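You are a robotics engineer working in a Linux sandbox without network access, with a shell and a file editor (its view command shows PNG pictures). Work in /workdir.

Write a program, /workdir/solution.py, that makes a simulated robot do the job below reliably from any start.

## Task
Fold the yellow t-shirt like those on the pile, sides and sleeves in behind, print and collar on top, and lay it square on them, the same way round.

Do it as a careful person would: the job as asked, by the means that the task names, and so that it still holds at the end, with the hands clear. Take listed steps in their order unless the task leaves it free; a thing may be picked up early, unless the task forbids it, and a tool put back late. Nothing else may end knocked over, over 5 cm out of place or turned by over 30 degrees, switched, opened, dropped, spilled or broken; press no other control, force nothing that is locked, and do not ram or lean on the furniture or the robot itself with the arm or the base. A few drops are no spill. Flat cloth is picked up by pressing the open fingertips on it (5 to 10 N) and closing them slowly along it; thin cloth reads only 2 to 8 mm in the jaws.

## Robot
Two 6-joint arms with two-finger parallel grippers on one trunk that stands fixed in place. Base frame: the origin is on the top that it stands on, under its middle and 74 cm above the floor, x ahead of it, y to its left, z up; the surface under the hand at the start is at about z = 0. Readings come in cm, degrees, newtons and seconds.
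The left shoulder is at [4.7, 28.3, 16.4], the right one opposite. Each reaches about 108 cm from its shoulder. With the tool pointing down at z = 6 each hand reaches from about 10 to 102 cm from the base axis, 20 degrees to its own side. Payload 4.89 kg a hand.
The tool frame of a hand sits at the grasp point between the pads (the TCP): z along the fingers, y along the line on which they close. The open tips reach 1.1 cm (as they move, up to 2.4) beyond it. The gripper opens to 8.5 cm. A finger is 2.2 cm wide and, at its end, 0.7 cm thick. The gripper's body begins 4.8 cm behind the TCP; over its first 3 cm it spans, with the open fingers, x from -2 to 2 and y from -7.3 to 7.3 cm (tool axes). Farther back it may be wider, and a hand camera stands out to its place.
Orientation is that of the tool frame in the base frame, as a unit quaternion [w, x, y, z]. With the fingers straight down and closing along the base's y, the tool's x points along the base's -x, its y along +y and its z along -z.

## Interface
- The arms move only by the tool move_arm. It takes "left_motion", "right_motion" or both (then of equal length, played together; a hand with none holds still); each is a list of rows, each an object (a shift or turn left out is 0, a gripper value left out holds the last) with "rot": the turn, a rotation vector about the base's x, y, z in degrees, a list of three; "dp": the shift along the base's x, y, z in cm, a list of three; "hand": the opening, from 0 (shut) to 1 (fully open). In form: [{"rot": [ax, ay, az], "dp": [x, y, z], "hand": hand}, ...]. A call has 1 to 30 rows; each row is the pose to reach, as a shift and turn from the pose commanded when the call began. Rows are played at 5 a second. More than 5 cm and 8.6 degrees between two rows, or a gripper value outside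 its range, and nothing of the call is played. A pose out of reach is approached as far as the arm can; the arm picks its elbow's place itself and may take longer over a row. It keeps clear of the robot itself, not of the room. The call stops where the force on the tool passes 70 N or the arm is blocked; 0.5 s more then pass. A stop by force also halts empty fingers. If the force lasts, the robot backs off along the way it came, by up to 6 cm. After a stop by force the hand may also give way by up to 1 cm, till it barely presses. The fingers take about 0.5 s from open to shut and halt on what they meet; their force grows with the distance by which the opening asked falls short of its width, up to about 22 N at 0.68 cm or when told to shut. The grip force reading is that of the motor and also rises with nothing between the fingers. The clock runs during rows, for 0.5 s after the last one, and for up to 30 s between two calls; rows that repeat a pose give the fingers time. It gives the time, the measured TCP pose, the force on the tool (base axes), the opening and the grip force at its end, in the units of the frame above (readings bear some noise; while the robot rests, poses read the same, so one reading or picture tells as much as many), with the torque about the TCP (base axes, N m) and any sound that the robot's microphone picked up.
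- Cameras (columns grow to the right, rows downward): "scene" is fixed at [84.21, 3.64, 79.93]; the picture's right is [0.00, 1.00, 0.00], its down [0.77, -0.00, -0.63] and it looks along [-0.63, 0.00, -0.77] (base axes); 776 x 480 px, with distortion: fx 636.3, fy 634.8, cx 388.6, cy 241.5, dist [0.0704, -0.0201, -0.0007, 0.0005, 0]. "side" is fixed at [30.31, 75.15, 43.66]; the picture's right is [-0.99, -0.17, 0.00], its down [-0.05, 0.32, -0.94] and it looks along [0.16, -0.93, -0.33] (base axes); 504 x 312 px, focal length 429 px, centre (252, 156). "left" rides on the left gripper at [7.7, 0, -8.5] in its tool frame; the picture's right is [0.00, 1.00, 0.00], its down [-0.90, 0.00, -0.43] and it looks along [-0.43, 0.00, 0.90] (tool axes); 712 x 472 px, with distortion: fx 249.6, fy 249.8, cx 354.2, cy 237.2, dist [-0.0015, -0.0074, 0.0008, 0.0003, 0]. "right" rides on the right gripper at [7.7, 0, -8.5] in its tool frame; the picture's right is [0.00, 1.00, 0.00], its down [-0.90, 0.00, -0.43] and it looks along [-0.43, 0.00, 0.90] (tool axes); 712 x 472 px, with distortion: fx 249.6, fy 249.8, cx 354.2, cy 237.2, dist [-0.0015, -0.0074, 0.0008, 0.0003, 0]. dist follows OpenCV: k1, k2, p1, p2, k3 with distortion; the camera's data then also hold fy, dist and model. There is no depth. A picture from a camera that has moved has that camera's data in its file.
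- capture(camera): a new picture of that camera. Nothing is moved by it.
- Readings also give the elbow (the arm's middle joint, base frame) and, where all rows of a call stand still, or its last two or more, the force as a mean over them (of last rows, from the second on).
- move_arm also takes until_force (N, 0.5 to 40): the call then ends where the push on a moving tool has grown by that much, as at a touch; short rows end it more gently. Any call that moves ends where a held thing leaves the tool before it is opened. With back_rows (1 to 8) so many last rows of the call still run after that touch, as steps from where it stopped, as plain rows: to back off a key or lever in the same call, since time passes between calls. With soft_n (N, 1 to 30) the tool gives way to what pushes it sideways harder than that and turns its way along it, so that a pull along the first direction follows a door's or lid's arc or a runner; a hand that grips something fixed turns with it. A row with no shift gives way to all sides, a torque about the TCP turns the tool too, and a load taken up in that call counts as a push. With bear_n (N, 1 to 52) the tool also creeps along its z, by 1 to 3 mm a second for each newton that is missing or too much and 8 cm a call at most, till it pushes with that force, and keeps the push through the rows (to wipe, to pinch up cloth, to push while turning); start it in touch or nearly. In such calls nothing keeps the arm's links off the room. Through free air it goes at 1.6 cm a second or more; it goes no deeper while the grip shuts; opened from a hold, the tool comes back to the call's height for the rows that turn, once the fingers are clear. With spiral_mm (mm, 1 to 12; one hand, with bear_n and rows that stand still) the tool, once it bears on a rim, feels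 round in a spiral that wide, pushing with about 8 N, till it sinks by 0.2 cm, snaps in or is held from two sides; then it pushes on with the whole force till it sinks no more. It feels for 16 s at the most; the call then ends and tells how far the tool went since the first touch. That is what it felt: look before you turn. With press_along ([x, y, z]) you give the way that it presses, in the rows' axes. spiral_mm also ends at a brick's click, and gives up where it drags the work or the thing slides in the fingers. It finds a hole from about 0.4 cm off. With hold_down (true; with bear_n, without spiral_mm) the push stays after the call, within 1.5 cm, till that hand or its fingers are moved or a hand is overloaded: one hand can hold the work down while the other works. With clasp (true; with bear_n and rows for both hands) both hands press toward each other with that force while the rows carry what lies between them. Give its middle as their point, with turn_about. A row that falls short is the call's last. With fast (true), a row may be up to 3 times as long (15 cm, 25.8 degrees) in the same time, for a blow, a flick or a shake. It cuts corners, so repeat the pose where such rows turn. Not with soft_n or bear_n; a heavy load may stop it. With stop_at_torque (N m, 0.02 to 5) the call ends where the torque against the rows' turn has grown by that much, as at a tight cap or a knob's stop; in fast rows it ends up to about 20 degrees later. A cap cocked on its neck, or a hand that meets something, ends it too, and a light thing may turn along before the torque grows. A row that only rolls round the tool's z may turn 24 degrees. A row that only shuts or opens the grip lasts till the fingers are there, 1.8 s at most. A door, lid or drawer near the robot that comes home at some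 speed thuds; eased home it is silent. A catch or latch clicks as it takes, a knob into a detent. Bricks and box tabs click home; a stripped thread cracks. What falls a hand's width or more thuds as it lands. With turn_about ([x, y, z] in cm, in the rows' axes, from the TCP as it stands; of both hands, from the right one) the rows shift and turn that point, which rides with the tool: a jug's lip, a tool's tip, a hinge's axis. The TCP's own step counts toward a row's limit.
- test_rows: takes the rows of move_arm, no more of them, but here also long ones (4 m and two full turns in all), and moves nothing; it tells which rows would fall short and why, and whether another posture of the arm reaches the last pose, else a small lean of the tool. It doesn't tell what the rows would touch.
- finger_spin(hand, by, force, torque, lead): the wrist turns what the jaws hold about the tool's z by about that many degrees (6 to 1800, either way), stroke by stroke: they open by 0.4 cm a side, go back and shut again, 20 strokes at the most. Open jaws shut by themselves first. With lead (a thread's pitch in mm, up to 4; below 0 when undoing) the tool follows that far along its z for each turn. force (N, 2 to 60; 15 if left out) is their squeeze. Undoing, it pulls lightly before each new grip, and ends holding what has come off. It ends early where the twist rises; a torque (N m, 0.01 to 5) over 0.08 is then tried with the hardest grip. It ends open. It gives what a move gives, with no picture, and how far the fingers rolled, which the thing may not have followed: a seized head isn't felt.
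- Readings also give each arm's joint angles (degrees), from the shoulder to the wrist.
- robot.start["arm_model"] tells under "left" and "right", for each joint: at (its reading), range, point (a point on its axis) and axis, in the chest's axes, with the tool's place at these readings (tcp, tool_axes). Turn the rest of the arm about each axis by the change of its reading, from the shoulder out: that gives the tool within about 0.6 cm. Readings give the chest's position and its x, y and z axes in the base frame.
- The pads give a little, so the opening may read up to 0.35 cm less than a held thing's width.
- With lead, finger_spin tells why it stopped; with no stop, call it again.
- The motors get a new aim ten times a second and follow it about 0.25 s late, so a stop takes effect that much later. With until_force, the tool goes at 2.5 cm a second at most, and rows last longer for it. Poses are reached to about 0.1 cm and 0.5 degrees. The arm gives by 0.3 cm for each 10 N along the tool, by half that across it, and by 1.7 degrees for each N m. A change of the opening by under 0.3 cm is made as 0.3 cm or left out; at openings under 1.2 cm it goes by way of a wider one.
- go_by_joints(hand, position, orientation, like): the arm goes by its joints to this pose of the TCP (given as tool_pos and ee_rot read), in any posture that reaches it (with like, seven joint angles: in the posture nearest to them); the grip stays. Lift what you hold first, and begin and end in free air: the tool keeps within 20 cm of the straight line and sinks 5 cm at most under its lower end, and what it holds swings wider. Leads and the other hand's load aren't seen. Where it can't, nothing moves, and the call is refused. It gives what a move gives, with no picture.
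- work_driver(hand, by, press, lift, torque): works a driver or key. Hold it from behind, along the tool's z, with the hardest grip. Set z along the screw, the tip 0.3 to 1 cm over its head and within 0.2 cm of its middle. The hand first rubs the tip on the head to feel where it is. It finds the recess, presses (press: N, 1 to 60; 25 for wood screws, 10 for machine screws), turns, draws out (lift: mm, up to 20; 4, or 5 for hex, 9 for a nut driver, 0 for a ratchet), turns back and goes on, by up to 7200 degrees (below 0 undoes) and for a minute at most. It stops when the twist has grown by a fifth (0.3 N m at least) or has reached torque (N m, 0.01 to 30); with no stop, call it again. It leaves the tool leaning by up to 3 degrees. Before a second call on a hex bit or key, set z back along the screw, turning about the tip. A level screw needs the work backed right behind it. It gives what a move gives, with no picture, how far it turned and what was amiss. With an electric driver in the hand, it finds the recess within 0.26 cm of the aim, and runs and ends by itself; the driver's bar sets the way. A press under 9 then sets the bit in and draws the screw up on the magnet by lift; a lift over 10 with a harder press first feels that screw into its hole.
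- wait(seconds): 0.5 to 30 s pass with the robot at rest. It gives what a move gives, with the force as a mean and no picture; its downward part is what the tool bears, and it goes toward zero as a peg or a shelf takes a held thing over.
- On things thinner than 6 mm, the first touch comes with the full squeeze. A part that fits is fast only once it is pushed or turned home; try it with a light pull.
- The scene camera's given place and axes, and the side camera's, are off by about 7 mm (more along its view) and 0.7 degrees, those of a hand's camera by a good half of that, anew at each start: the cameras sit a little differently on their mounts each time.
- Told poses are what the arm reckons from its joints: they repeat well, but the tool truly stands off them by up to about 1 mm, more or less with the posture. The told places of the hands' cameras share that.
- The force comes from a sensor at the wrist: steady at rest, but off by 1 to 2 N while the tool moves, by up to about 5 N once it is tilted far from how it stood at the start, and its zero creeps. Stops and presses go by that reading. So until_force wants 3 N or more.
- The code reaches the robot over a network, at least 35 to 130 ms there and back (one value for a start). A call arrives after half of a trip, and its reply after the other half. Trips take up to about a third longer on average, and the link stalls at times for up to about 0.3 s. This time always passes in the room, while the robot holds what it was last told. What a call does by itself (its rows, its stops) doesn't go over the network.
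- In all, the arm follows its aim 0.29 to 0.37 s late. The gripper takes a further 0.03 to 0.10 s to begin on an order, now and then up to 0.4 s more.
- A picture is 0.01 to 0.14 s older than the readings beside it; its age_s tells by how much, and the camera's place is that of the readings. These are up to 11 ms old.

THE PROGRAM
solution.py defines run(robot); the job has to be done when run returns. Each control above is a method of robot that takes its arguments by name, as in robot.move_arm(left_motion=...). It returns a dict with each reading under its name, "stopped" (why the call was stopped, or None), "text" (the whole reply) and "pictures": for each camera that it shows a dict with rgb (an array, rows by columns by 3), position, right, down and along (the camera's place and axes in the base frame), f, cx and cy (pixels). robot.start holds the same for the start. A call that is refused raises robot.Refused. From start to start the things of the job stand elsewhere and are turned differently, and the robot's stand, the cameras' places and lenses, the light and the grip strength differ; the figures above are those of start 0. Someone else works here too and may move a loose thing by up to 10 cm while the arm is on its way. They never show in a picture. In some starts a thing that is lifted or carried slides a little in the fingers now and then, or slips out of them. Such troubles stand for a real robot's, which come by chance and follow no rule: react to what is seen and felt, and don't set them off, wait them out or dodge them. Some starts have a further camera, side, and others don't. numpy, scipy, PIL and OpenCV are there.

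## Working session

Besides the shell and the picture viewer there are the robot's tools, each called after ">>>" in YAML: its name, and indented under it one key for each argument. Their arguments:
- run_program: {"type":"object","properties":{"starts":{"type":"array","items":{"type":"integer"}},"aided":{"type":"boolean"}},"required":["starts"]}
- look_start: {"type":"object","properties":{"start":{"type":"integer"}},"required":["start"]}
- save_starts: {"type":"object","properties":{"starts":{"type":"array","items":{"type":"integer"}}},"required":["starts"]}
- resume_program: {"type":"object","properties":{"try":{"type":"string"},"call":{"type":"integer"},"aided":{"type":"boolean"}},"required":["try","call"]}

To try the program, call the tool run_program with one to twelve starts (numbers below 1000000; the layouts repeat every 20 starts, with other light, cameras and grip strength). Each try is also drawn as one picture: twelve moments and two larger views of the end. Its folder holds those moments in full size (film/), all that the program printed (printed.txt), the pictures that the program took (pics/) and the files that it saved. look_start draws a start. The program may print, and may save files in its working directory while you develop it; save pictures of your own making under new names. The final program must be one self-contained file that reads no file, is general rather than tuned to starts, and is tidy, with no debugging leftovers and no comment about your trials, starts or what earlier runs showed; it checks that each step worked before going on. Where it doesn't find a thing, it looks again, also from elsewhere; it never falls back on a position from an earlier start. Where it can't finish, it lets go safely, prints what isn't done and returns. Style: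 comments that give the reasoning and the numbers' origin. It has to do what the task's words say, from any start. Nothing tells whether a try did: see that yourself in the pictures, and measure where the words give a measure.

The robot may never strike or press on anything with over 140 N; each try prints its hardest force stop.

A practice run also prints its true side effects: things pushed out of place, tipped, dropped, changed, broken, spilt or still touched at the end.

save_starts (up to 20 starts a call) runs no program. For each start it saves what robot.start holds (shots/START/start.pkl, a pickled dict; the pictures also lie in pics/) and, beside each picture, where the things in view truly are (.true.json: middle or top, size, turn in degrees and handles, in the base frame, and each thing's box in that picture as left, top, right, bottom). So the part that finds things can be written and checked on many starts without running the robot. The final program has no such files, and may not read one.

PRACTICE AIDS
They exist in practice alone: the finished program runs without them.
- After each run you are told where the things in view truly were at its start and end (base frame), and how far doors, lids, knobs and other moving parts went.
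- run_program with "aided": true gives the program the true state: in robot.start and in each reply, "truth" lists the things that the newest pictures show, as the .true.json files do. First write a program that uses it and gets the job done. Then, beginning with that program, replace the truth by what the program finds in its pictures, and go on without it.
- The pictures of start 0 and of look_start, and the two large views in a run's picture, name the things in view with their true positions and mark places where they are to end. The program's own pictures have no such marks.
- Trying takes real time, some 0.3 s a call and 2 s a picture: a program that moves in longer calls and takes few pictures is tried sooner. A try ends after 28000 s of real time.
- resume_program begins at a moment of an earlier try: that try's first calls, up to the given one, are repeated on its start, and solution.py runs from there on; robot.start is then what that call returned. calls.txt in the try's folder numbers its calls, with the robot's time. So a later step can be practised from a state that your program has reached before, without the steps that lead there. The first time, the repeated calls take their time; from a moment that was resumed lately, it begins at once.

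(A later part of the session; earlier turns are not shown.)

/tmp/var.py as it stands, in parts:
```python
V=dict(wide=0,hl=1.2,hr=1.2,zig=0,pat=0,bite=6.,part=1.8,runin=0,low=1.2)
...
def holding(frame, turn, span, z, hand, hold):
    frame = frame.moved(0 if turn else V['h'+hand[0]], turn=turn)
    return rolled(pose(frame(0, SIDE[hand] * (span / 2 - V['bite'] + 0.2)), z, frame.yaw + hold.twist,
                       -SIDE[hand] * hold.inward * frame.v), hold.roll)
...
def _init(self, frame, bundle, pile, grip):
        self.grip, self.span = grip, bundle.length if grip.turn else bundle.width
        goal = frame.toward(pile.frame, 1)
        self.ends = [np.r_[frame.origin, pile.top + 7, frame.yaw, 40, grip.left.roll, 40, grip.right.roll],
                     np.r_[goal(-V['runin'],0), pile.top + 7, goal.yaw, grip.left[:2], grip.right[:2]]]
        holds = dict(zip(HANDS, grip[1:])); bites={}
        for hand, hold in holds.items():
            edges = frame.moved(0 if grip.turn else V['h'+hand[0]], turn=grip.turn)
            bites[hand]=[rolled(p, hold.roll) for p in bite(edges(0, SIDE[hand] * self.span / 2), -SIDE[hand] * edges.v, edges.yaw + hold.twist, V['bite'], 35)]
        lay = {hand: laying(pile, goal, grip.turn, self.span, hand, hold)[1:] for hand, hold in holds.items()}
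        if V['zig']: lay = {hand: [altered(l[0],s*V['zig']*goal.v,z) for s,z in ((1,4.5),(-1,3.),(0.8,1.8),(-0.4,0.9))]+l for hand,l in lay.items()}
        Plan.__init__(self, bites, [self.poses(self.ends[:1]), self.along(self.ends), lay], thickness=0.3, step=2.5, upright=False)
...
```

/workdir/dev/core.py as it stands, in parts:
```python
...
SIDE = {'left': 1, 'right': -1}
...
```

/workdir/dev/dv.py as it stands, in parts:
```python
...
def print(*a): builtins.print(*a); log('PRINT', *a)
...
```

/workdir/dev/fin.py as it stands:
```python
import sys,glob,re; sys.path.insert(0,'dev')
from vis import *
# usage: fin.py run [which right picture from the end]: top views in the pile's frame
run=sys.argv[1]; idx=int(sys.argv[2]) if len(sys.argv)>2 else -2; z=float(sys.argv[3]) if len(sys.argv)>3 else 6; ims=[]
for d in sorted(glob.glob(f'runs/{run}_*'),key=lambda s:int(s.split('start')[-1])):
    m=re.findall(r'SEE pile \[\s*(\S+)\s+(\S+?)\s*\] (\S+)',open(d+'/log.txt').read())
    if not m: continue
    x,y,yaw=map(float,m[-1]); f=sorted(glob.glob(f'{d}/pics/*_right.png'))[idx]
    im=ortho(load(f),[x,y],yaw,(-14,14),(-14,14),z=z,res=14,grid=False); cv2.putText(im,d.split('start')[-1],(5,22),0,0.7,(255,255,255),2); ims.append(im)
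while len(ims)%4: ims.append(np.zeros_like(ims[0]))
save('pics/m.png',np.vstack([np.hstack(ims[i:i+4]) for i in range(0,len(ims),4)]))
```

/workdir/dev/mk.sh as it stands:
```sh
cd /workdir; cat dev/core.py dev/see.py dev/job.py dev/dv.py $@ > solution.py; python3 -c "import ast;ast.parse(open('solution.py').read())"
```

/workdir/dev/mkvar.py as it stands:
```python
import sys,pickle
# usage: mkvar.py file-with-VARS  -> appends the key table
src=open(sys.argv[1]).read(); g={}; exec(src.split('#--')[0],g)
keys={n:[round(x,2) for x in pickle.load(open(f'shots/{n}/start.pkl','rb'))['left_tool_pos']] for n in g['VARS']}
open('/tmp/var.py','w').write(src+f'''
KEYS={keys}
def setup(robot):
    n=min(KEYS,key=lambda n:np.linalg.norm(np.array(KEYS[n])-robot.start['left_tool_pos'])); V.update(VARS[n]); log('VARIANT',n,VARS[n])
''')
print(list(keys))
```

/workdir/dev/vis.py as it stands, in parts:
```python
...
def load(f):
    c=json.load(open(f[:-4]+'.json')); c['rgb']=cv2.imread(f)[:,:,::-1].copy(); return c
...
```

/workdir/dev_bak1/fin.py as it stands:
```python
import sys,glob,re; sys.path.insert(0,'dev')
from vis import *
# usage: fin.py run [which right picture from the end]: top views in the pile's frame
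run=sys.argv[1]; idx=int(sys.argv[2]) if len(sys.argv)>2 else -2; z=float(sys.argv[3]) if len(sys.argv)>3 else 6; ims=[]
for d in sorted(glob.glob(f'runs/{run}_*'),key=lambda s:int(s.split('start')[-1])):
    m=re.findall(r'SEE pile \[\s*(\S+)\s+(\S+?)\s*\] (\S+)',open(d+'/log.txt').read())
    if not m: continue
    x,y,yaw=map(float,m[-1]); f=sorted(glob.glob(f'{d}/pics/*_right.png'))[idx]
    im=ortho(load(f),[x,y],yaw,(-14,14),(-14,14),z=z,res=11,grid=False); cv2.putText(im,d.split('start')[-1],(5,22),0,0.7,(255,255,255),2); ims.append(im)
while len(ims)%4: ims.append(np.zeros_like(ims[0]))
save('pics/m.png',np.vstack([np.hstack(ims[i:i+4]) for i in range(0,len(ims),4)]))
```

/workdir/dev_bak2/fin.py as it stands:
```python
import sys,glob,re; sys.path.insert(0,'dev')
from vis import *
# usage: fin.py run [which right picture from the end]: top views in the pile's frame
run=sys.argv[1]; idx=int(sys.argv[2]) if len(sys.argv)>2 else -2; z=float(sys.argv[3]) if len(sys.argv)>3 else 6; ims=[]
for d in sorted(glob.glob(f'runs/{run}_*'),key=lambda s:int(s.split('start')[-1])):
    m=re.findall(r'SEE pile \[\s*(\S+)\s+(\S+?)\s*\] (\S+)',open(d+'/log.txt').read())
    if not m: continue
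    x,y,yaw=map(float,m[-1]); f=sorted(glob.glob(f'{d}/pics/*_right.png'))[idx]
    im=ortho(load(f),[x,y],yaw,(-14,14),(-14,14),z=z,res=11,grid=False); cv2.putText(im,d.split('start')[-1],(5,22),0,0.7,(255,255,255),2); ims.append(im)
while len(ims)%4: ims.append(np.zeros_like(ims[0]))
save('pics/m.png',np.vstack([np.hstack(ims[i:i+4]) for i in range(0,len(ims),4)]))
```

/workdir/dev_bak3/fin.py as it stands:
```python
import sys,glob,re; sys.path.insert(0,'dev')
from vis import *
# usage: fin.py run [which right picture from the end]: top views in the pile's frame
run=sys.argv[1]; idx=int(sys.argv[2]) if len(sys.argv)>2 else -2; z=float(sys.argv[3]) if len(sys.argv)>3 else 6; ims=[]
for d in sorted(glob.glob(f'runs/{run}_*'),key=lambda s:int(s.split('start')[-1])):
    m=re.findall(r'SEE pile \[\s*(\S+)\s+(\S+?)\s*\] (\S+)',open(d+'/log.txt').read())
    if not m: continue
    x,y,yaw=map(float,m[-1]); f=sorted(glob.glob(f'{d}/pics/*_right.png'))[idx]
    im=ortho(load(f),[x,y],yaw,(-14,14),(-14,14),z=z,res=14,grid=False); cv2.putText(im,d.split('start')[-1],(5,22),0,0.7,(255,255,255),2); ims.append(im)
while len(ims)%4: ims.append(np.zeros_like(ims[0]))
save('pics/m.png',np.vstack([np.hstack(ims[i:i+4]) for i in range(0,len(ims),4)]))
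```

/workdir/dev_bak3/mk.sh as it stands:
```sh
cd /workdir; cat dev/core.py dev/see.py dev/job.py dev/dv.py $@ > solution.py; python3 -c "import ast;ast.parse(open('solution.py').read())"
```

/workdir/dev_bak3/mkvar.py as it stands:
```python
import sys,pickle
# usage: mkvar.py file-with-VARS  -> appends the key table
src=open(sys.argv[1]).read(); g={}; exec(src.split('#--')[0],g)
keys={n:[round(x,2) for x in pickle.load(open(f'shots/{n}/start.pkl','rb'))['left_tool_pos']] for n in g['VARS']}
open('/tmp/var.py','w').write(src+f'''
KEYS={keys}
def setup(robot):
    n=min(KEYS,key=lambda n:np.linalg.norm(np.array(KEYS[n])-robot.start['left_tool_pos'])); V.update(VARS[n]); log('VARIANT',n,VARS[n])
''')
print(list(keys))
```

View /workdir/pics/m.png

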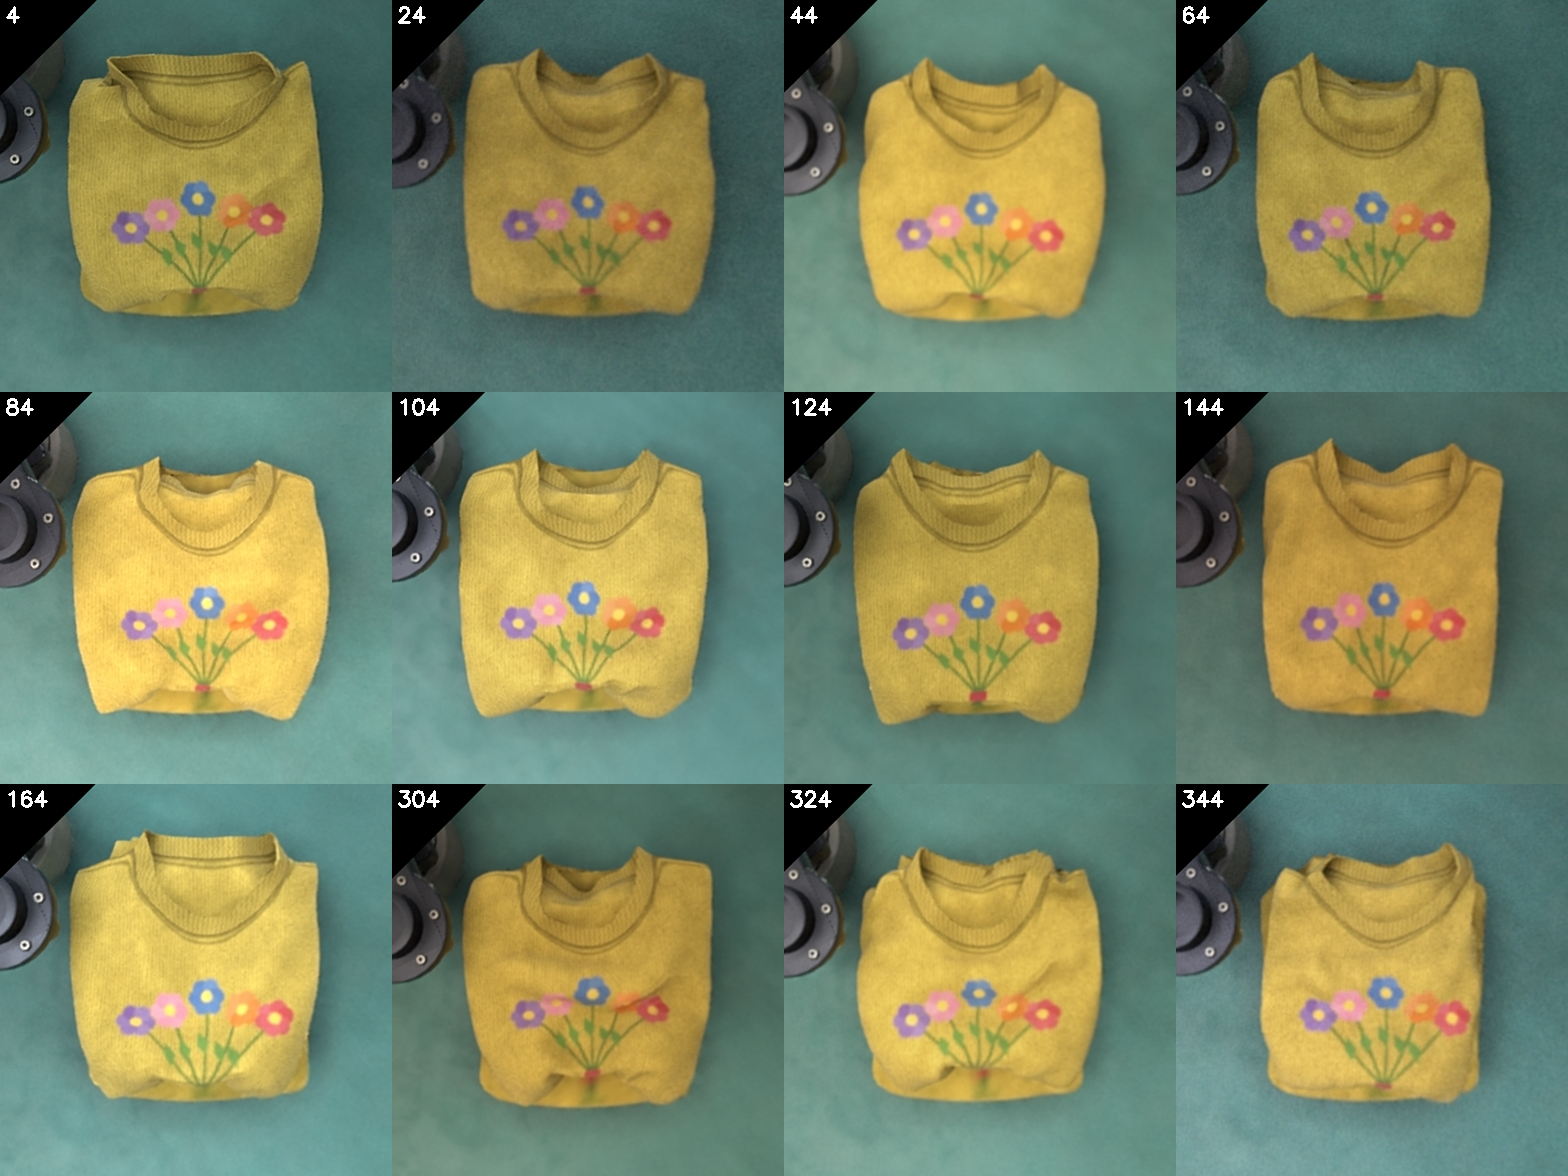

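```bash
cd /workdir && python3 - <<'E'
s=open('dev/v5.py').read()
head,tail=s.split('#--\n')
head='''V=dict(wide=0,hl=1.2,hr=1.2,zig=0,pat=0,bc=5.8,bf=4.,part=1.8,runin=0,low=0.8)
A,B,C,D=dict(),dict(zig=1.5),dict(bf=3.,part=2.2),dict(bf=3.3,zig=1.5,part=2.6)
VARS={4:A,24:A,44:A,64:B,84:B,104:B,124:C,144:C,164:C,304:D,324:D,344:D}
del A,B,C,D
'''
tail=tail.replace("V['bite']","(V['bc'] if SIDE[hand]*TURN<0 else V['bf'])")
tail=tail.replace("SIDE[hand]*TURN<0 else V['bf']) + 0.2","SIDE[hand]*turn<0 else V['bf']) + 0.2").replace("TURN","grip.turn")
open('dev/v6.py','w').write(head+'#--\n'+tail)
E
grep -n "V\['bc'\]" dev/v6.py; python3 dev/mkvar.py dev/v6.py; sh dev/mk.sh /tmp/var.py; python3 -c "import solution"; rm -f log.txt
```

```text
8:    return rolled(pose(frame(0, SIDE[hand] * (span / 2 - (V['bc'] if SIDE[hand]*turn<0 else V['bf']) + 0.2)), z, frame.yaw + hold.twist,
21:            bites[hand]=[rolled(p, hold.roll) for p in bite(edges(0, SIDE[hand] * self.span / 2), -SIDE[hand] * edges.v, edges.yaw + hold.twist, (V['bc'] if SIDE[hand]*grip.turn<0 else V['bf']), 35)]
[4, 24, 44, 64, 84, 104, 124, 144, 164, 304, 324, 344]
```

>>> run_program:
  starts: [4,24,44,64,84,104,124,144,164,304,324,344]
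  aided: true

```text
start 4: the program ran to its end; ended at 395 s after 143 calls; force stops 0; side effects: none; picture: runs/047_start4/film.png
truly, at the start (base frame, cm): yellow t-shirt middle [25.2, 6.8, 0.2], its own corners (two of the hem, then the upper outer ends) [[0.8, 14.1, 0.2], [24.8, 32.3, 0.3], [49.6, 12.7, 0.3], [12.9, -15.1, 0.3]], the middle of its top edge [36.0, -7.5, 0.2], 100% lying open; silk primula pot middle [82.6, 20.4, 6.5], turned -135.0 degrees
truly, at the end (base frame, cm): yellow t-shirt middle [-16.9, -8.9, 5.5], its own corners (two of the hem, then the upper outer ends) [[-7.0, -8.9, 5.6], [-10.5, -15.7, 5.0], [-12.7, -5.2, 6.2], [-15.7, -13.7, 5.6]], the middle of its top edge [-9.6, -13.4, 4.7], 25% lying open; folded yellow t-shirt middle [-16.3, -8.8, 3.0], turned -116.0 degrees; folded yellow t-shirt middle [-15.8, -9.4, 1.0], turned -118.0 degrees
The shirt lies folded on the pile.

start 24: the program ran to its end; ended at 433 s after 144 calls; force stops 0; side effects: none; picture: runs/047_start24/film.png
truly, at the start (base frame, cm): yellow t-shirt middle [25.2, 6.8, 0.2], its own corners (two of the hem, then the upper outer ends) [[0.8, 14.1, 0.2], [24.8, 32.3, 0.3], [49.6, 12.7, 0.3], [12.9, -15.1, 0.3]], the middle of its top edge [36.0, -7.5, 0.2], 100% lying open
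truly, at the end (base frame, cm): yellow t-shirt middle [-16.6, -8.7, 5.6], its own corners (two of the hem, then the upper outer ends) [[-7.2, -9.2, 6.2], [-10.2, -16.2, 5.5], [-13.3, -5.8, 6.2], [-16.0, -13.4, 5.1]], the middle of its top edge [-9.7, -12.5, 5.4], 24% lying open; folded yellow t-shirt middle [-16.3, -8.8, 3.0], turned -116.0 degrees; folded yellow t-shirt middle [-15.8, -9.4, 1.0], turned -118.0 degrees
The shirt lies folded on the pile.

start 44: the program ran to its end; ended at 90 s after 15 calls; force stops 0; side effects: none; picture: runs/047_start44/film.png
truly, at the start (base frame, cm): yellow t-shirt middle [25.2, 6.8, 0.2], its own corners (two of the hem, then the upper outer ends) [[0.8, 14.1, 0.2], [24.8, 32.3, 0.3], [49.6, 12.7, 0.3], [12.9, -15.1, 0.3]], the middle of its top edge [36.0, -7.5, 0.2], 100% lying open; silk primula pot middle [82.6, 20.4, 6.5], turned -135.0 degrees
truly, at the end (base frame, cm): yellow t-shirt middle [25.2, 6.8, 0.2], its own corners (two of the hem, then the upper outer ends) [[0.8, 14.1, 0.2], [24.8, 32.3, 0.3], [49.6, 12.7, 0.3], [12.9, -15.1, 0.3]], the middle of its top edge [36.0, -7.5, 0.2], 100% lying open; folded yellow t-shirt middle [-16.3, -8.8, 3.0], turned -116.0 degrees; folded yellow t-shirt middle [-15.8, -9.4, 1.0], turned -118.0 degrees
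Stopped: there is no free way for the arms. Not done: folding the left side in, folding the right side in, folding it in half, turning it over, laying it on the pile.

start 64: the program ran to its end; ended at 353 s after 136 calls; force stops 0; side effects: none; picture: runs/047_start64/film.png
truly, at the start (base frame, cm): yellow t-shirt middle [25.2, 6.8, 0.2], its own corners (two of the hem, then the upper outer ends) [[0.8, 14.1, 0.2], [24.8, 32.3, 0.3], [49.6, 12.7, 0.3], [12.9, -15.1, 0.3]], the middle of its top edge [36.0, -7.5, 0.2], 100% lying open
truly, at the end (base frame, cm): yellow t-shirt middle [-17.0, -8.9, 5.6], its own corners (two of the hem, then the upper outer ends) [[-7.5, -9.6, 6.4], [-10.4, -15.6, 5.6], [-13.8, -6.0, 6.0], [-17.1, -13.7, 6.0]], the middle of its top edge [-9.5, -13.6, 6.4], 24% lying open; folded yellow t-shirt middle [-16.2, -8.9, 3.0], turned -116.0 degrees; folded yellow t-shirt middle [-15.7, -9.4, 1.0], turned -118.0 degrees
The shirt lies folded on the pile.

start 84: the program ran to its end; ended at 367 s after 143 calls; force stops 0; side effects: none; picture: runs/047_start84/film.png
truly, at the start (base frame, cm): yellow t-shirt middle [25.2, 6.8, 0.2], its own corners (two of the hem, then the upper outer ends) [[0.8, 14.1, 0.2], [24.8, 32.3, 0.3], [49.6, 12.7, 0.3], [12.9, -15.1, 0.3]], the middle of its top edge [36.0, -7.5, 0.2], 100% lying open
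truly, at the end (base frame, cm): yellow t-shirt middle [-16.9, -8.7, 5.5], its own corners (two of the hem, then the upper outer ends) [[-8.6, -10.1, 5.3], [-10.4, -16.4, 5.4], [-13.3, -5.4, 5.9], [-16.0, -13.0, 6.0]], the middle of its top edge [-9.0, -11.3, 4.6], 24% lying open; folded yellow t-shirt middle [-16.3, -8.8, 3.0], turned -116.0 degrees; folded yellow t-shirt middle [-15.8, -9.4, 1.0], turned -118.0 degrees
The shirt lies folded on the pile.

start 104: the program ran to its end; ended at 411 s after 143 calls; force stops 0; side effects: none; picture: runs/047_start104/film.png
truly, at the start (base frame, cm): yellow t-shirt middle [25.2, 6.8, 0.2], its own corners (two of the hem, then the upper outer ends) [[0.8, 14.1, 0.2], [24.8, 32.3, 0.3], [49.6, 12.7, 0.3], [12.9, -15.1, 0.3]], the middle of its top edge [36.0, -7.5, 0.2], 100% lying open; silk primula pot middle [82.6, 20.4, 6.5], turned -135.0 degrees
truly, at the end (base frame, cm): yellow t-shirt middle [-16.6, -8.6, 5.6], its own corners (two of the hem, then the upper outer ends) [[-7.9, -9.4, 6.0], [-11.3, -16.2, 5.7], [-14.0, -6.5, 6.6], [-16.1, -13.2, 6.0]], the middle of its top edge [-10.2, -12.5, 5.1], 24% lying open; folded yellow t-shirt middle [-16.3, -8.8, 3.0], turned -116.0 degrees; folded yellow t-shirt middle [-15.8, -9.4, 1.0], turned -118.0 degrees
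The shirt lies folded on the pile.

start 124: the program ran to its end; ended at 376 s after 142 calls; force stops 0; side effects: none; picture: runs/047_start124/film.png
truly, at the start (base frame, cm): yellow t-shirt middle [25.2, 6.8, 0.2], its own corners (two of the hem, then the upper outer ends) [[0.8, 14.1, 0.2], [24.8, 32.3, 0.3], [49.6, 12.7, 0.3], [12.9, -15.1, 0.3]], the middle of its top edge [36.0, -7.5, 0.2], 100% lying open
truly, at the end (base frame, cm): yellow t-shirt middle [-17.4, -8.4, 5.6], its own corners (two of the hem, then the upper outer ends) [[-7.7, -10.2, 5.9], [-12.0, -19.6, 4.1], [-14.9, -5.9, 6.0], [-16.2, -12.4, 6.1]], the middle of its top edge [-10.5, -12.1, 7.1], 24% lying open; folded yellow t-shirt middle [-16.3, -8.8, 3.0], turned -116.0 degrees; folded yellow t-shirt middle [-15.8, -9.4, 1.0], turned -118.0 degrees
The shirt lies folded on the pile.

start 144: the program ran to its end; ended at 382 s after 145 calls; force stops 0; side effects: none; picture: runs/047_start144/film.png
truly, at the start (base frame, cm): yellow t-shirt middle [25.2, 6.8, 0.2], its own corners (two of the hem, then the upper outer ends) [[0.8, 14.1, 0.2], [24.8, 32.3, 0.3], [49.6, 12.7, 0.3], [12.9, -15.1, 0.3]], the middle of its top edge [36.0, -7.5, 0.2], 100% lying open
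truly, at the end (base frame, cm): yellow t-shirt middle [-17.1, -8.4, 5.4], its own corners (two of the hem, then the upper outer ends) [[-7.1, -8.4, 5.1], [-11.0, -16.8, 5.5], [-13.3, -5.8, 5.4], [-16.1, -12.8, 5.8]], the middle of its top edge [-9.9, -13.3, 6.0], 26% lying open; folded yellow t-shirt middle [-16.3, -8.8, 3.0], turned -116.0 degrees; folded yellow t-shirt middle [-15.8, -9.4, 1.0], turned -118.0 degrees
The shirt lies folded on the pile.

start 164: the program ran to its end; ended at 370 s after 132 calls; force stops 0; side effects: none; picture: runs/047_start164/film.png
truly, at the start (base frame, cm): yellow t-shirt middle [25.2, 6.8, 0.2], its own corners (two of the hem, then the upper outer ends) [[0.8, 14.1, 0.2], [24.8, 32.3, 0.3], [49.6, 12.7, 0.3], [12.9, -15.1, 0.3]], the middle of its top edge [36.0, -7.5, 0.2], 100% lying open; silk primula pot middle [82.6, 20.4, 6.5], turned -135.0 degrees
truly, at the end (base frame, cm): yellow t-shirt middle [-16.8, -8.7, 5.5], its own corners (two of the hem, then the upper outer ends) [[-7.2, -9.6, 5.6], [-9.9, -15.5, 5.7], [-12.8, -8.0, 5.6], [-15.1, -12.4, 4.9]], the middle of its top edge [-10.1, -12.6, 5.8], 25% lying open; folded yellow t-shirt middle [-16.3, -8.8, 3.0], turned -116.0 degrees; folded yellow t-shirt middle [-15.8, -9.4, 1.0], turned -118.0 degrees
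The shirt lies folded on the pile.

start 304: the program ran to its end; ended at 341 s after 130 calls; force stops 0; side effects: none; picture: runs/047_start304/film.png
truly, at the start (base frame, cm): yellow t-shirt middle [25.2, 6.8, 0.2], its own corners (two of the hem, then the upper outer ends) [[0.8, 14.1, 0.2], [24.8, 32.3, 0.3], [49.6, 12.7, 0.3], [12.9, -15.1, 0.3]], the middle of its top edge [36.0, -7.5, 0.2], 100% lying open; silk primula pot middle [82.6, 20.4, 6.5], turned -135.0 degrees
truly, at the end (base frame, cm): yellow t-shirt middle [-16.5, -9.3, 5.6], its own corners (two of the hem, then the upper outer ends) [[-7.8, -9.5, 5.6], [-10.5, -16.9, 5.8], [-12.3, -7.9, 6.1], [-14.5, -13.9, 5.3]], the middle of its top edge [-9.8, -12.6, 4.5], 24% lying open; folded yellow t-shirt middle [-16.3, -8.8, 3.0], turned -116.0 degrees; folded yellow t-shirt middle [-15.8, -9.4, 1.0], turned -118.0 degrees
The shirt lies folded on the pile.

start 324: the program ran to its end; ended at 404 s after 145 calls; force stops 0; side effects: none; picture: runs/047_start324/film.png
truly, at the start (base frame, cm): yellow t-shirt middle [25.2, 6.8, 0.2], its own corners (two of the hem, then the upper outer ends) [[0.8, 14.1, 0.2], [24.8, 32.3, 0.3], [49.6, 12.7, 0.3], [12.9, -15.1, 0.3]], the middle of its top edge [36.0, -7.5, 0.2], 100% lying open
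truly, at the end (base frame, cm): yellow t-shirt middle [-17.2, -8.3, 5.5], its own corners (two of the hem, then the upper outer ends) [[-7.6, -10.4, 5.9], [-9.8, -16.5, 6.3], [-15.5, -6.4, 5.8], [-15.7, -12.8, 5.9]], the middle of its top edge [-9.7, -12.2, 7.7], 25% lying open; folded yellow t-shirt middle [-16.3, -8.8, 3.0], turned -116.0 degrees; folded yellow t-shirt middle [-15.8, -9.4, 1.0], turned -118.0 degrees
The shirt lies folded on the pile.

start 344: the program ran to its end; ended at 396 s after 146 calls; force stops 0; side effects: none; picture: runs/047_start344/film.png
truly, at the start (base frame, cm): yellow t-shirt middle [25.2, 6.8, 0.2], its own corners (two of the hem, then the upper outer ends) [[0.8, 14.1, 0.2], [24.8, 32.3, 0.3], [49.6, 12.7, 0.3], [12.9, -15.1, 0.3]], the middle of its top edge [36.0, -7.5, 0.2], 100% lying open; silk primula pot middle [82.6, 20.4, 6.5], turned -135.0 degrees
truly, at the end (base frame, cm): yellow t-shirt middle [-17.3, -8.9, 5.5], its own corners (two of the hem, then the upper outer ends) [[-7.0, -9.4, 5.8], [-10.5, -15.9, 6.3], [-13.6, -6.1, 6.2], [-17.5, -13.4, 5.0]], the middle of its top edge [-9.4, -12.4, 7.5], 25% lying open; folded yellow t-shirt middle [-16.3, -8.8, 3.0], turned -116.0 degrees; folded yellow t-shirt middle [-15.8, -9.4, 1.0], turned -118.0 degrees
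The shirt lies folded on the pile.
```

```bash
cd /workdir; cut -c1-260 runs/047_start44/log.txt; cat runs/047_start44/calls.txt | cut -c1-150; echo; head -30 runs/046_start44/log.txt | cut -c1-200;  python3 dev/fin.py 047 -1 5.5; for d in $(ls -d runs/047_* | sort -t t -k3 -n); do echo $d $(grep "SEE shirt_on" $d/log.txt | tail -1 | cut -c24-) $(grep -A1 "SEE shirt_on" $d/log.txt | tail -1 | sed 's/.*neck//'); done
```

```text
VARIANT 44 {}
   agreement 0.75 0.01
[8.2] travel | l [28.  35.9 22.   0. ] F[-0.2  0.4  0.4] w2.97 | r [  20.4    3.9   34.1 -143.2] F[ 0.6 -0.2  0.3] w8.53
   agreement 0.95 0.0
   SEE shirt [24.62  7.3 ] -53.23
      true own [-19.7 -15.    0.2] [-19.9  15.1   0.3] [10.6 23.2  0.3] [ 10.9 -22.8   0.3] neck [18.7  0.3  0.2] c [0.8 0.2 0.2] top 0.8
[15.9] travel | l [28. 36. 22.  0.] F[-0.1  0.2  0.3] w2.97 | r [29.5 10.9 34.2 37.1] F[-0.3 -0.2 -0.3] w8.53
   agreement 0.95 0.0
   SEE shirt [25.18  7.25] -53.19
      true own [-20.1 -15.4   0.2] [-20.3  14.7   0.3] [10.3 22.8  0.3] [ 10.5 -23.2   0.3] neck [18.3 -0.2  0.2] c [ 0.4 -0.3  0.2] top 0.8
   error [-0.19 -0.21 -0.56]
[52.4] travel | l [28.  36.  22.  -0.1] F[-0.3  0.7  0.2] w2.97 | r [-20.4  -4.   28.6  29.6] F[1.  0.  1.2] w8.53
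[55.5] travel | l [28.  35.9 22.  -0.1] F[0.2 0.4 0.9] w2.97 | r [-19.3  -9.4  26.7  12.6] F[0.6 0.5 0.6] w8.53
   SEE pile [-16.92  -9.06] -27.13 18.1 16.73 0.36 0.94 1.0
      true pile [0.4 0.5 3. ] 1.13
   TROUBLE in see_shirt there is no free way for the arms
[88.3] retreat | l [28.  35.9 22.  -0.1] F[0.5 0.4 1. ] w2.97 | r [-19.3  -9.4  26.7  12.7] F[0.7 0.3 0.5] w8.53
[89.9] retreat | l [28.  35.9 22.  -0.1] F[0.5 0.2 1.1] w2.97 | r [-19.3  -9.4  26.7  12.7] F[0.8 0.6 0.5] w8.53
PRINT Stopped: there is no free way for the arms. Not done: folding the left side in, folding the right side in, folding it in half, turning it over, laying it on the pile.
real 659.86 cpu 115.53
1 4.5 s move_arm
2 8.2 s move_arm
3 9.3 s wait
4 9.5 s capture
5 15.9 s move_arm
6 17.0 s wait
7 17.1 s capture
8 52.4 s move_arm
9 53.5 s wait
10 53.6 s capture
11 55.5 s move_arm
12 56.6 s wait
13 56.7 s capture
14 88.3 s move_arm
15 89.9 s move_arm

VARIANT 44 {}
   agreement 0.75 0.01
[8.2] travel | l [28.  36.  22.   0.1] F[-0.2  0.4  0.5] w2.97 | r [  20.4    4.    34.1 -143.3] F[ 0.7 -0.2  0.3] w8.53
   agreement 0.95 0.0
   SEE shirt [24.61  7.31] -53.26
      true own [-19.7 -15.    0.2] [-19.9  15.1   0.3] [10.6 23.3  0.3] [ 10.9 -22.8   0.3] neck [18.7  0.3  0.2] c [0.8 0.2 0.2] top 0.8
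[15.9] travel | l [28.  36.  22.   0.1] F[-0.1  0.4  0.2] w2.97 | r [29.5 10.9 34.1 36.7] F[-0.1 -0.3 -0.4] w8.53
   agreement 0.94 0.0
   SEE shirt [25.21  7.23] -53.14
      true own [-20.1 -15.4   0.2] [-20.3  14.7   0.3] [10.3 22.8  0.3] [ 10.5 -23.2   0.3] neck [18.3 -0.2  0.2] c [ 0.3 -0.3  0.2] top 0.8
   error [-0.21 -0.23 -0.56]
[49.4] travel | l [28.  36.  22.  -0.3] F[ 0.  -0.6  0.4] w2.97 | r [-20.4  -4.   28.6  30.2] F[1.  0.4 0.8] w8.53
[52.5] travel | l [28.  36.  22.   0.1] F[-0.1 -0.3  0.5] w2.97 | r [-19.4  -9.5  26.6  13.2] F[0.6 0.2 0.7] w8.53
   SEE pile [-16.94  -9.01] -27.07 18.1 16.73 0.34 0.94 1.0
      true pile [0.5 0.5 3. ] 1.07
[88.0] travel | l [28.  36.  22.1  0. ] F[0.2 0.  0. ] w2.97 | r [ 28.9   2.4  34.2 -53.4] F[-0.5 -0.5  0. ] w8.53
   agreement 0.97 0.0
   SEE shirt [24.9   7.27] -53.23
      true own [-19.9 -15.2   0.2] [-20.1  14.9   0.3] [10.4 23.   0.3] [ 10.7 -23.    0.3] neck [18.5  0.   0.2] c [ 0.6 -0.   0.2] top 0.8
   PLACE 3 None
   PLACE 1 (array([36.,  3.]), -13.226741871954815)
[113.8] travel | l [26.  21.8  5.  -8. ] F[0.2 0.4 0.8] w8.48 | r [22.6 -5.7  5.  -8.3] F[ 0.2 -0.3  0.3] w8.53
[116.5] press | l [26.  21.8 -0.3 -8.5] F[0.4 0.1 0.7] w8.48 | r [22.7 -5.6 -0.3 -8.3] F[-0.5 -0.4  0.5] w8.53
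[118.1] press | l [26.  21.7 -1.1 -8. ] F[1.  0.6 6.5] w8.56 | r [22.6 -5.6 -1.1 -8.1] F[ 0.8 -0.7  7.8] w8.56
[120.4] slide | l [26.5 19.3 -1.1 11.7] F[-0.2  1.8  7. ] w8.61 | r [32.7 -7.7 -1.1 11.7] F[-2.4 -0.2  6.3] w8.56
[122.8] slide | l [27.5 14.8 -1.1 31.6] F[-0.3  1.5  6.7] w8.56 | r [42.6 -8.5 -1.1 31.6] F[-2.2 -0.1  8.1] w8.61
[124.4] slide | l [27.4 14.7 11.8 31.8] F[ 0.  -0.4 -0.4] w8.48 | r [42.6 -8.4 11.7 31.6] F[ 0.2 -0.2 -0.1] w8.53
[127.0] travel | l [28. 36. 22.  0.] F[ 0.5 -0.5  0.1] w2.97 | r [ 41.9   1.6  34.2 -12.9] F[-0.3 -0.5 -0.2] w8.53
   agreement 0.97 0.0
   SEE shirt [35.86  2.89] -13.44
runs/047_start4 e [-16.43 -9.32] -24.8 17.94 16.29 0.66 0.95 1.0 [ 7.9 -0.8 4.7] c [-0.6 0.2 5.5] top 7.8
runs/047_start24 e [-16.3 -8.81] -26.65 17.36 17.13 0.7 0.96 0.91 [ 7.6 -0.3 5.4] c [-0.3 -0. 5.6] top 8.2
runs/047_start44
runs/047_start64 e [-16.44 -9.23] -27.57 17.65 16.39 0.54 0.97 1.0 [ 8.2 -0.7 6.4] c [-0.7 0. 5.6] top 8.7
runs/047_start84 e [-16.22 -8.76] -24.89 17.61 16.64 0.43 0.96 0.99 [7.6 0.7 4.6] c [-0.6 -0.2 5.5] top 7.9
runs/047_start104 e [-16.11 -8.73] -27.51 17.61 16.56 0.48 0.95 0.99 [ 7. -0.6 5.1] c [-0.5 -0.1 5.6] top 8.1
runs/047_start124 e [-16.77 -8.59] -27.23 17.49 16.11 0.34 0.96 1.0 [ 7.2 -0.3 7.1] c [-0.6 -0.1 5.6] top 8.5
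runs/047_start144 e [-16.73 -8.79] -27.11 17.72 17.25 0.45 0.96 0.94 [ 8.1 -0.9 6. ] c [-0.5 0.2 5.4] top 7.5
runs/047_start164 e [-16.6 -8.73] -26.31 17.47 16.71 0.61 0.97 1.0 [ 7.5 -0.6 5.8] c [-0.2 -0.1 5.5] top 8.5
runs/047_start304 e [-16.44 -9.3 ] -27.05 17.63 16.67 0.65 0.95 0.96 [7.4 0.1 4.5] c [-0.1 -0. 5.6] top 7.8
runs/047_start324 e [-16.59 -8.6 ] -27.13 18.0 16.86 0.52 0.96 0.97 [ 7.8 -0.1 7.7] c [-0.7 -0. 5.5] top 8.6
runs/047_start344 e [-16.82 -9.11] -27.6 17.71 16.91 0.33 0.96 1.0 [8.1 0.5 7.5] c [-0.5 -0. 5.5] top 8.2
```

View /workdir/pics/m.png

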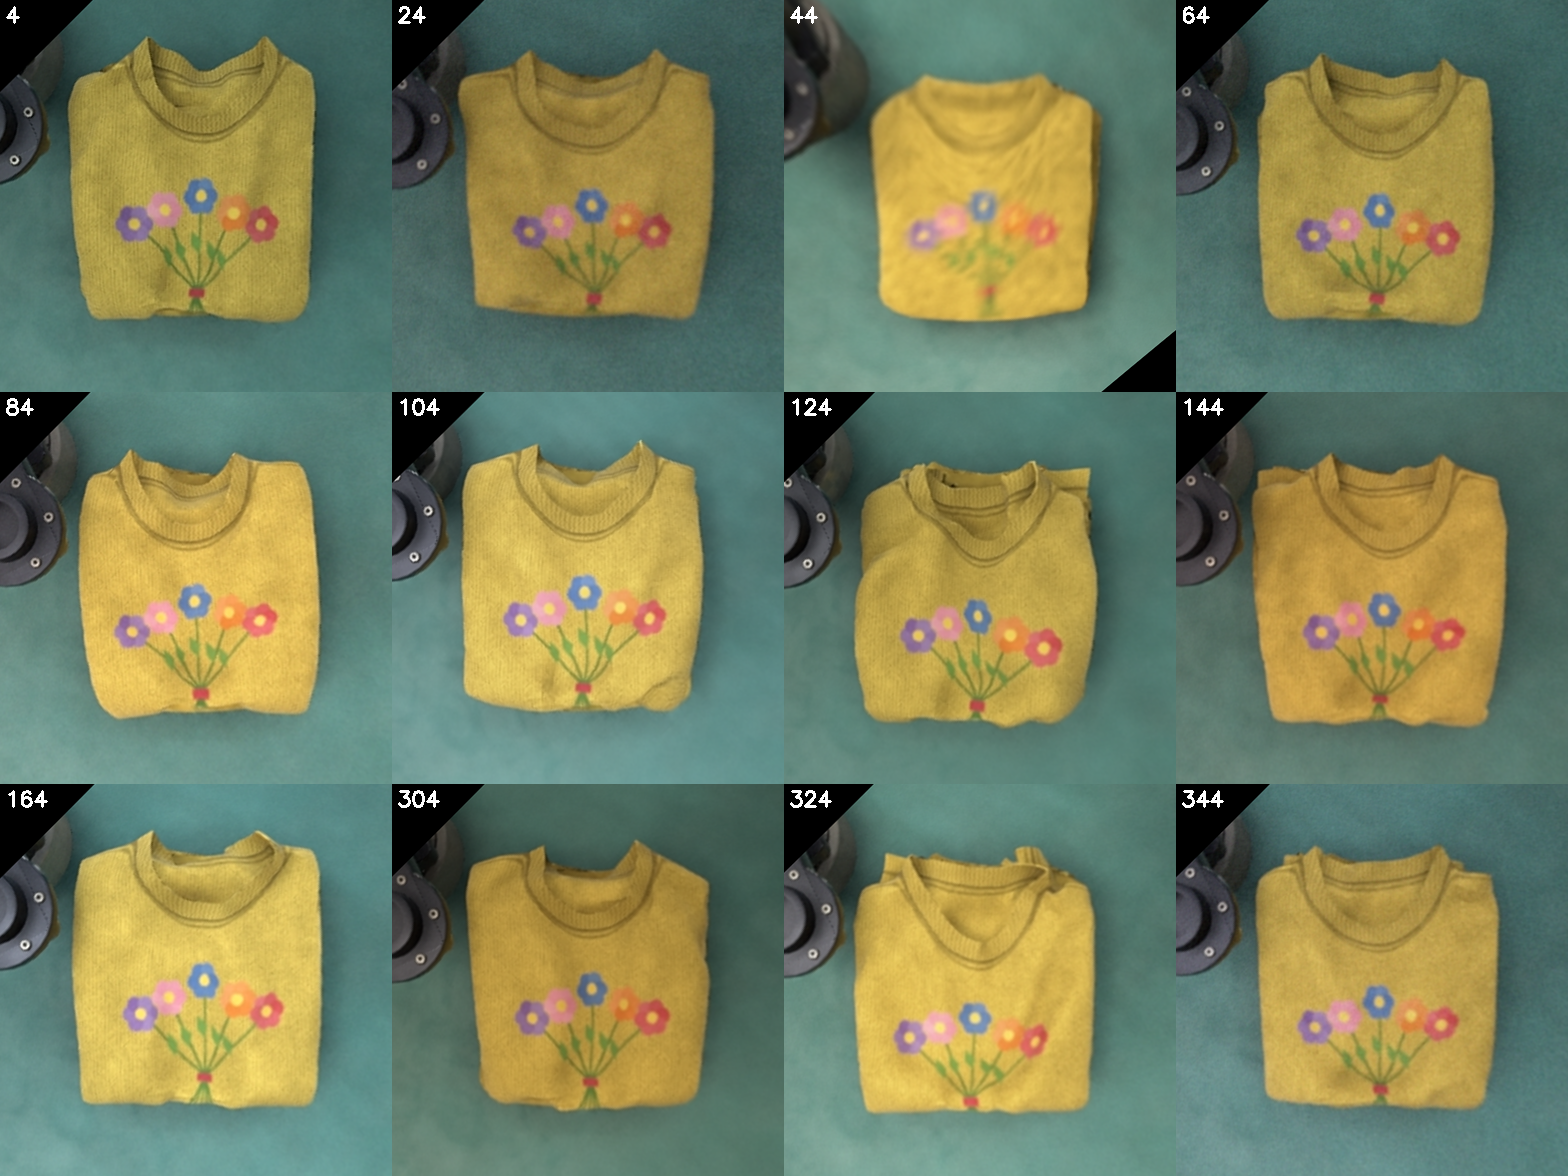

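```bash
cd /workdir && cat dev/fk.sh; ls dev; cat dev/fk.py 2>/dev/null | head -80; nproc; python3 - <<'E'
import pickle
s=pickle.load(open('/workdir/shots/4/start.pkl','rb'))
print(s['arm_model']['right'])
E
```

```text
cd /workdir; export OMP_NUM_THREADS=1 OPENBLAS_NUM_THREADS=1; (python3 dev/fake.py 0 1 2 3 4 5 7 8 9 10 > /tmp/a.txt 2>&1 &  python3 dev/fake.py 6 11 12 13 14 15 16 17 18 19 > /tmp/b.txt 2>&1; wait); cat /tmp/a.txt /tmp/b.txt
c2.py
col.py
core.py
crop.py
devlib.py
dv.py
e1.py
e10.py
e2.py
e3.py
e4.py
e5.py
e6.py
e7.py
e8.py
e9.py
f1.py
f2.py
f3.py
fake.py
fakev.py
fin.py
fk.sh
g1.py
g2.py
g3.py
h1.py
h2.py
h3.py
h4.py
h5.py
jaws.py
job.py
k1.py
k2.py
k3.py
k4.py
k5.py
k6.py
k7.py
k8.py
k9.py
lay.py
lib0.py
m1.py
m2.py
mflip.py
mk.sh
mkres.py
mkvar.py
model.py
mont.py
p1.py
p2.py
p3.py
piles.py
r1.py
r2.py
rs.sh
see.py
seq.py
t1.py
t10.py
t11.py
t12.py
t13.py
t14.py
t15.py
t16.py
t17.py
t18.py
t2.py
t3.py
t4.py
t5.py
t6.py
t7.py
t8.py
t9.py
top.py
v1.py
v2.py
v3.py
v4.py
v5.py
v6.py
vis.py
2
{'at': [27.5, 5.69, 0.0, 84.99, 90.67, 90.05, 27.55], 'range': [[-170.0, 170.0], [-95.0, 112.0], [0.0, 0.0], [2.0, 164.0], [-66.0, 273.0], [-170.0, 170.0], [-175.0, 175.0]], 'point': [[6.0, -42.0, 0.0], [-0.37, -29.76, 0.0], [-0.37, -29.76, 0.0], [9.42, -39.43, 42.29], [44.18, -21.33, 41.83], [38.32, -10.07, 41.83], [47.19, -5.46, 31.83]], 'axis': [[0.0, 0.0, 1.0], [-0.4617, 0.887, 0.0], [0.0, 0.0, 0.0], [-0.4617, 0.887, 0.0], [0.4617, -0.887, 0.0], [-0.887, -0.4617, 0.0001], [0.0003, -0.0008, -1.0]], 'slides': [False, False, False, False, False, False, False], 'tcp': [47.2, -5.47, 17.63], 'tool_axes': [[-1.0, 0.0008, -0.0003], [0.0008, 1.0, -0.0008], [0.0003, -0.0008, -1.0]]}
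```

```bash
cd /workdir && cat dev/fake.py; cat dev/lay.py | head -40
```

```text
import sys,pickle,json,glob,time,traceback,os
for f in ('core','see','job'): exec(open(f'dev/{f}.py').read())
np.set_printoptions(precision=1,suppress=True,linewidth=200,legacy='1.25')
exec(open('dev/piles.py').read())
def layout(s):
    th={}
    for f in glob.glob(f'shots/{s}/pics/*.true.json'):
        for o in json.load(open(f))['things']: th[(o['name'],round(o['centre'][2]))]=o
    sh=[o for k,o in th.items() if k[0]=='yellow t-shirt'][0]
    c=np.array(sh['own_corners'])[:,:2]; hem=(c[0]+c[1])/2
    ps=sorted([o for k,o in th.items() if k[0].startswith('folded')],key=lambda o:o['centre'][2])
    pot=[o['centre'] for k,o in th.items() if 'pot' in k[0]]
    return Frame(hem,heading(np.array(sh['neck'][:2])-hem)).moved(20), (Frame(ps[-1]['centre'],ps[-1]['yaw']+90) if ps else PILES[s]), pot
class Fake:
    Refused=KeyError
    def __init__(s,n): s.start=pickle.load(open(f'shots/{n}/start.pkl','rb')); s.r=dict(s.start,stopped=None); s.rows=0; s.potgap=99
    def move_arm(s,**k):
        s.r=dict(s.r)
        for h in HANDS:
            m=k.get(h+'_motion')
            if m:
                assert len(m)<=30
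                dp=np.array([[0,0,0]]+[r['dp'] for r in m]); R=Rotation.from_rotvec([[0,0,0]]+[r['rot'] for r in m],degrees=True)
                assert np.linalg.norm(np.diff(dp,axis=0),axis=1).max()<5 and np.degrees((R[1:]*R[:-1].inv()).magnitude()).max()<8.6
                w,x,y,z=s.r[h+'_ee_rot']; q=(R[-1]*Rotation.from_quat([x,y,z,w])).as_quat()
                s.r[h+'_ee_rot']=list(q[[3,0,1,2]]); s.r[h+'_tool_pos']=list(s.r[h+'_tool_pos']+dp[-1]); s.r[h+'_grip_width']=max(0.7,m[-1]['hand']*JAWS); n=len(m)
                s.r[h+'_ft_force']=[0,0,k.get('bear_n',0)]
        s.rows+=n+3; return s.r
    def wait(s,seconds): return s.r
    def capture(s,camera): return s.start
    def test_rows(s,**k): return {'text':''}
def box(f,l,w,top):
    b=Box.__new__(Box); b.frame,b.length,b.width,b.top=f,l,w,top; b.stray=0; b.fill=1; return b
class FE(Eyes):
    def keep(s,p): return p
    def find_shirt(s): return s.F
    def calibrate(s,f): s.see_shirt(f,turn=-90); s.see_shirt(f,turn=90); return f
    def find_pile(s,shirt): return s.see_box(s.P,PILE)
    def moved_away(s,c): return False
    def see_shirt(s,f,fold=None,turn=0): s.look_down(f.origin,f.yaw+turn,46.); return Shirt(f,fold)
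    def see_box(s,f,form,other=None):
        s.look_down(f.origin,wrap(2*f.yaw)/2,max(36,form.longest+4)); return box(f,*{STRIP:(38,17.5),BUNDLE:(19.8,17.8),TURNED:(18,17.5)}.get(form,(18.05,16.4)),form.top)
def mk(n,noise=0):
    r=Fake(n); j=Job(r); e=j.eyes; e.F,e.P,j.pot=layout(n); j.r=r
    g=np.random.default_rng(noise)
    if noise: e.P=e.P.moved(*g.normal(0,[.4,.4,1])); e.F=e.F.moved(*g.normal(0,[.4,.4,1]))
    sys.path.insert(0,'dev')
    d=sorted(glob.glob(f'runs/019_start{n}')+glob.glob(f'runs/02[23]_start{n}'))[-1]
    for f in sorted(glob.glob(d+'/pics/*_right.png'))[:7]:
        p=json.load(open(f[:-3]+'json')); p['rgb']=cv2.imread(f)[...,::-1].copy(); p['gains']=e.gains['right']; e.keep(p)
    e.__class__=FE; j.arms.wall=find_wall([TopView(p,0.) for p in e.pictures[1:3]]); del e.pictures[3:]; return j
if __name__=='__main__':
  for n in map(int,sys.argv[1:]):
    out=[]; t=time.time(); j=mk(n,int(os.environ.get('NOISE',0)))
    def spy(o,name,f):
        g=getattr(o,name)
        def h(*a,**k): r=g(*a,**k); x=f(a,r); x and out.append(x); return r
        setattr(o,name,h)
    spy(j,'place_for',lambda a,r:f'slide{len(a[1])} '+(f'{r[0].origin} {wrap(r[0].yaw):.0f}' if r else 'none'))
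    spy(j,'grip',lambda a,r:'turning it over' not in j.to_do and f'grip {r.turn} {tuple(r.left)} {tuple(r.right)}')
    spy(j.arms,'allowed',lambda a,r:f'{j.arms.room(a[0]):.1f}')
    def pot(a,r):
        for h,p in a[0].items():
            for c in j.pot[:1]: j.r.potgap=min(j.r.potgap,gap(np.hstack(j.arms.arm[h].posture(p)[:2]),np.array([[[c[0],c[1],z,5.5] for z in (4,9)]])))
    spy(j.arms,'motions',pot)
    try: j.do()
    except Trouble as e: out.append('TROUBLE '+str(e))
    print(n,j.eyes.F.origin,round(j.eyes.F.yaw),'|',' | '.join(out),'| pot',round(j.r.potgap),'rows',j.r.rows,'cpu',round(time.time()-t),flush=True)
import json,glob,numpy as np
for s in range(20):
    th={}
    for f in glob.glob(f'shots/{s}/pics/*.true.json'):
        for o in json.load(open(f))['things']: th[(o['name'],round(o['centre'][2]))]=o
    sh=[o for k,o in th.items() if k[0]=='yellow t-shirt'][0]
    c=np.array(sh['own_corners'])[:,:2]; hem=(c[0]+c[1])/2; u=np.array(sh['neck'][:2])-hem; yaw=np.degrees(np.arctan2(u[1],u[0]))
    ps=sorted([o for k,o in th.items() if k[0].startswith('folded')],key=lambda o:o['centre'][2])
    if not ps: print(s,'hem',hem,round(yaw),'no pile seen'); continue
    p=ps[-1]; pc=np.array(p['centre'][:2]); py=p['yaw']+90; d=np.array([np.cos(np.radians(py)),np.sin(np.radians(py))])
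    print(s,'hem',hem.round(0),round(yaw),'| pile',pc,py,'n',len(ps),'top',p['foot_top_z'][1],'| near edge from R base %.0f'%np.linalg.norm(pc-10*d-[6,-42]),'centre from L base %.0f'%np.linalg.norm(pc-[6,42]), [ (k[0],o['centre'][:2]) for k,o in th.items() if 'shirt' not in k[0]])
```

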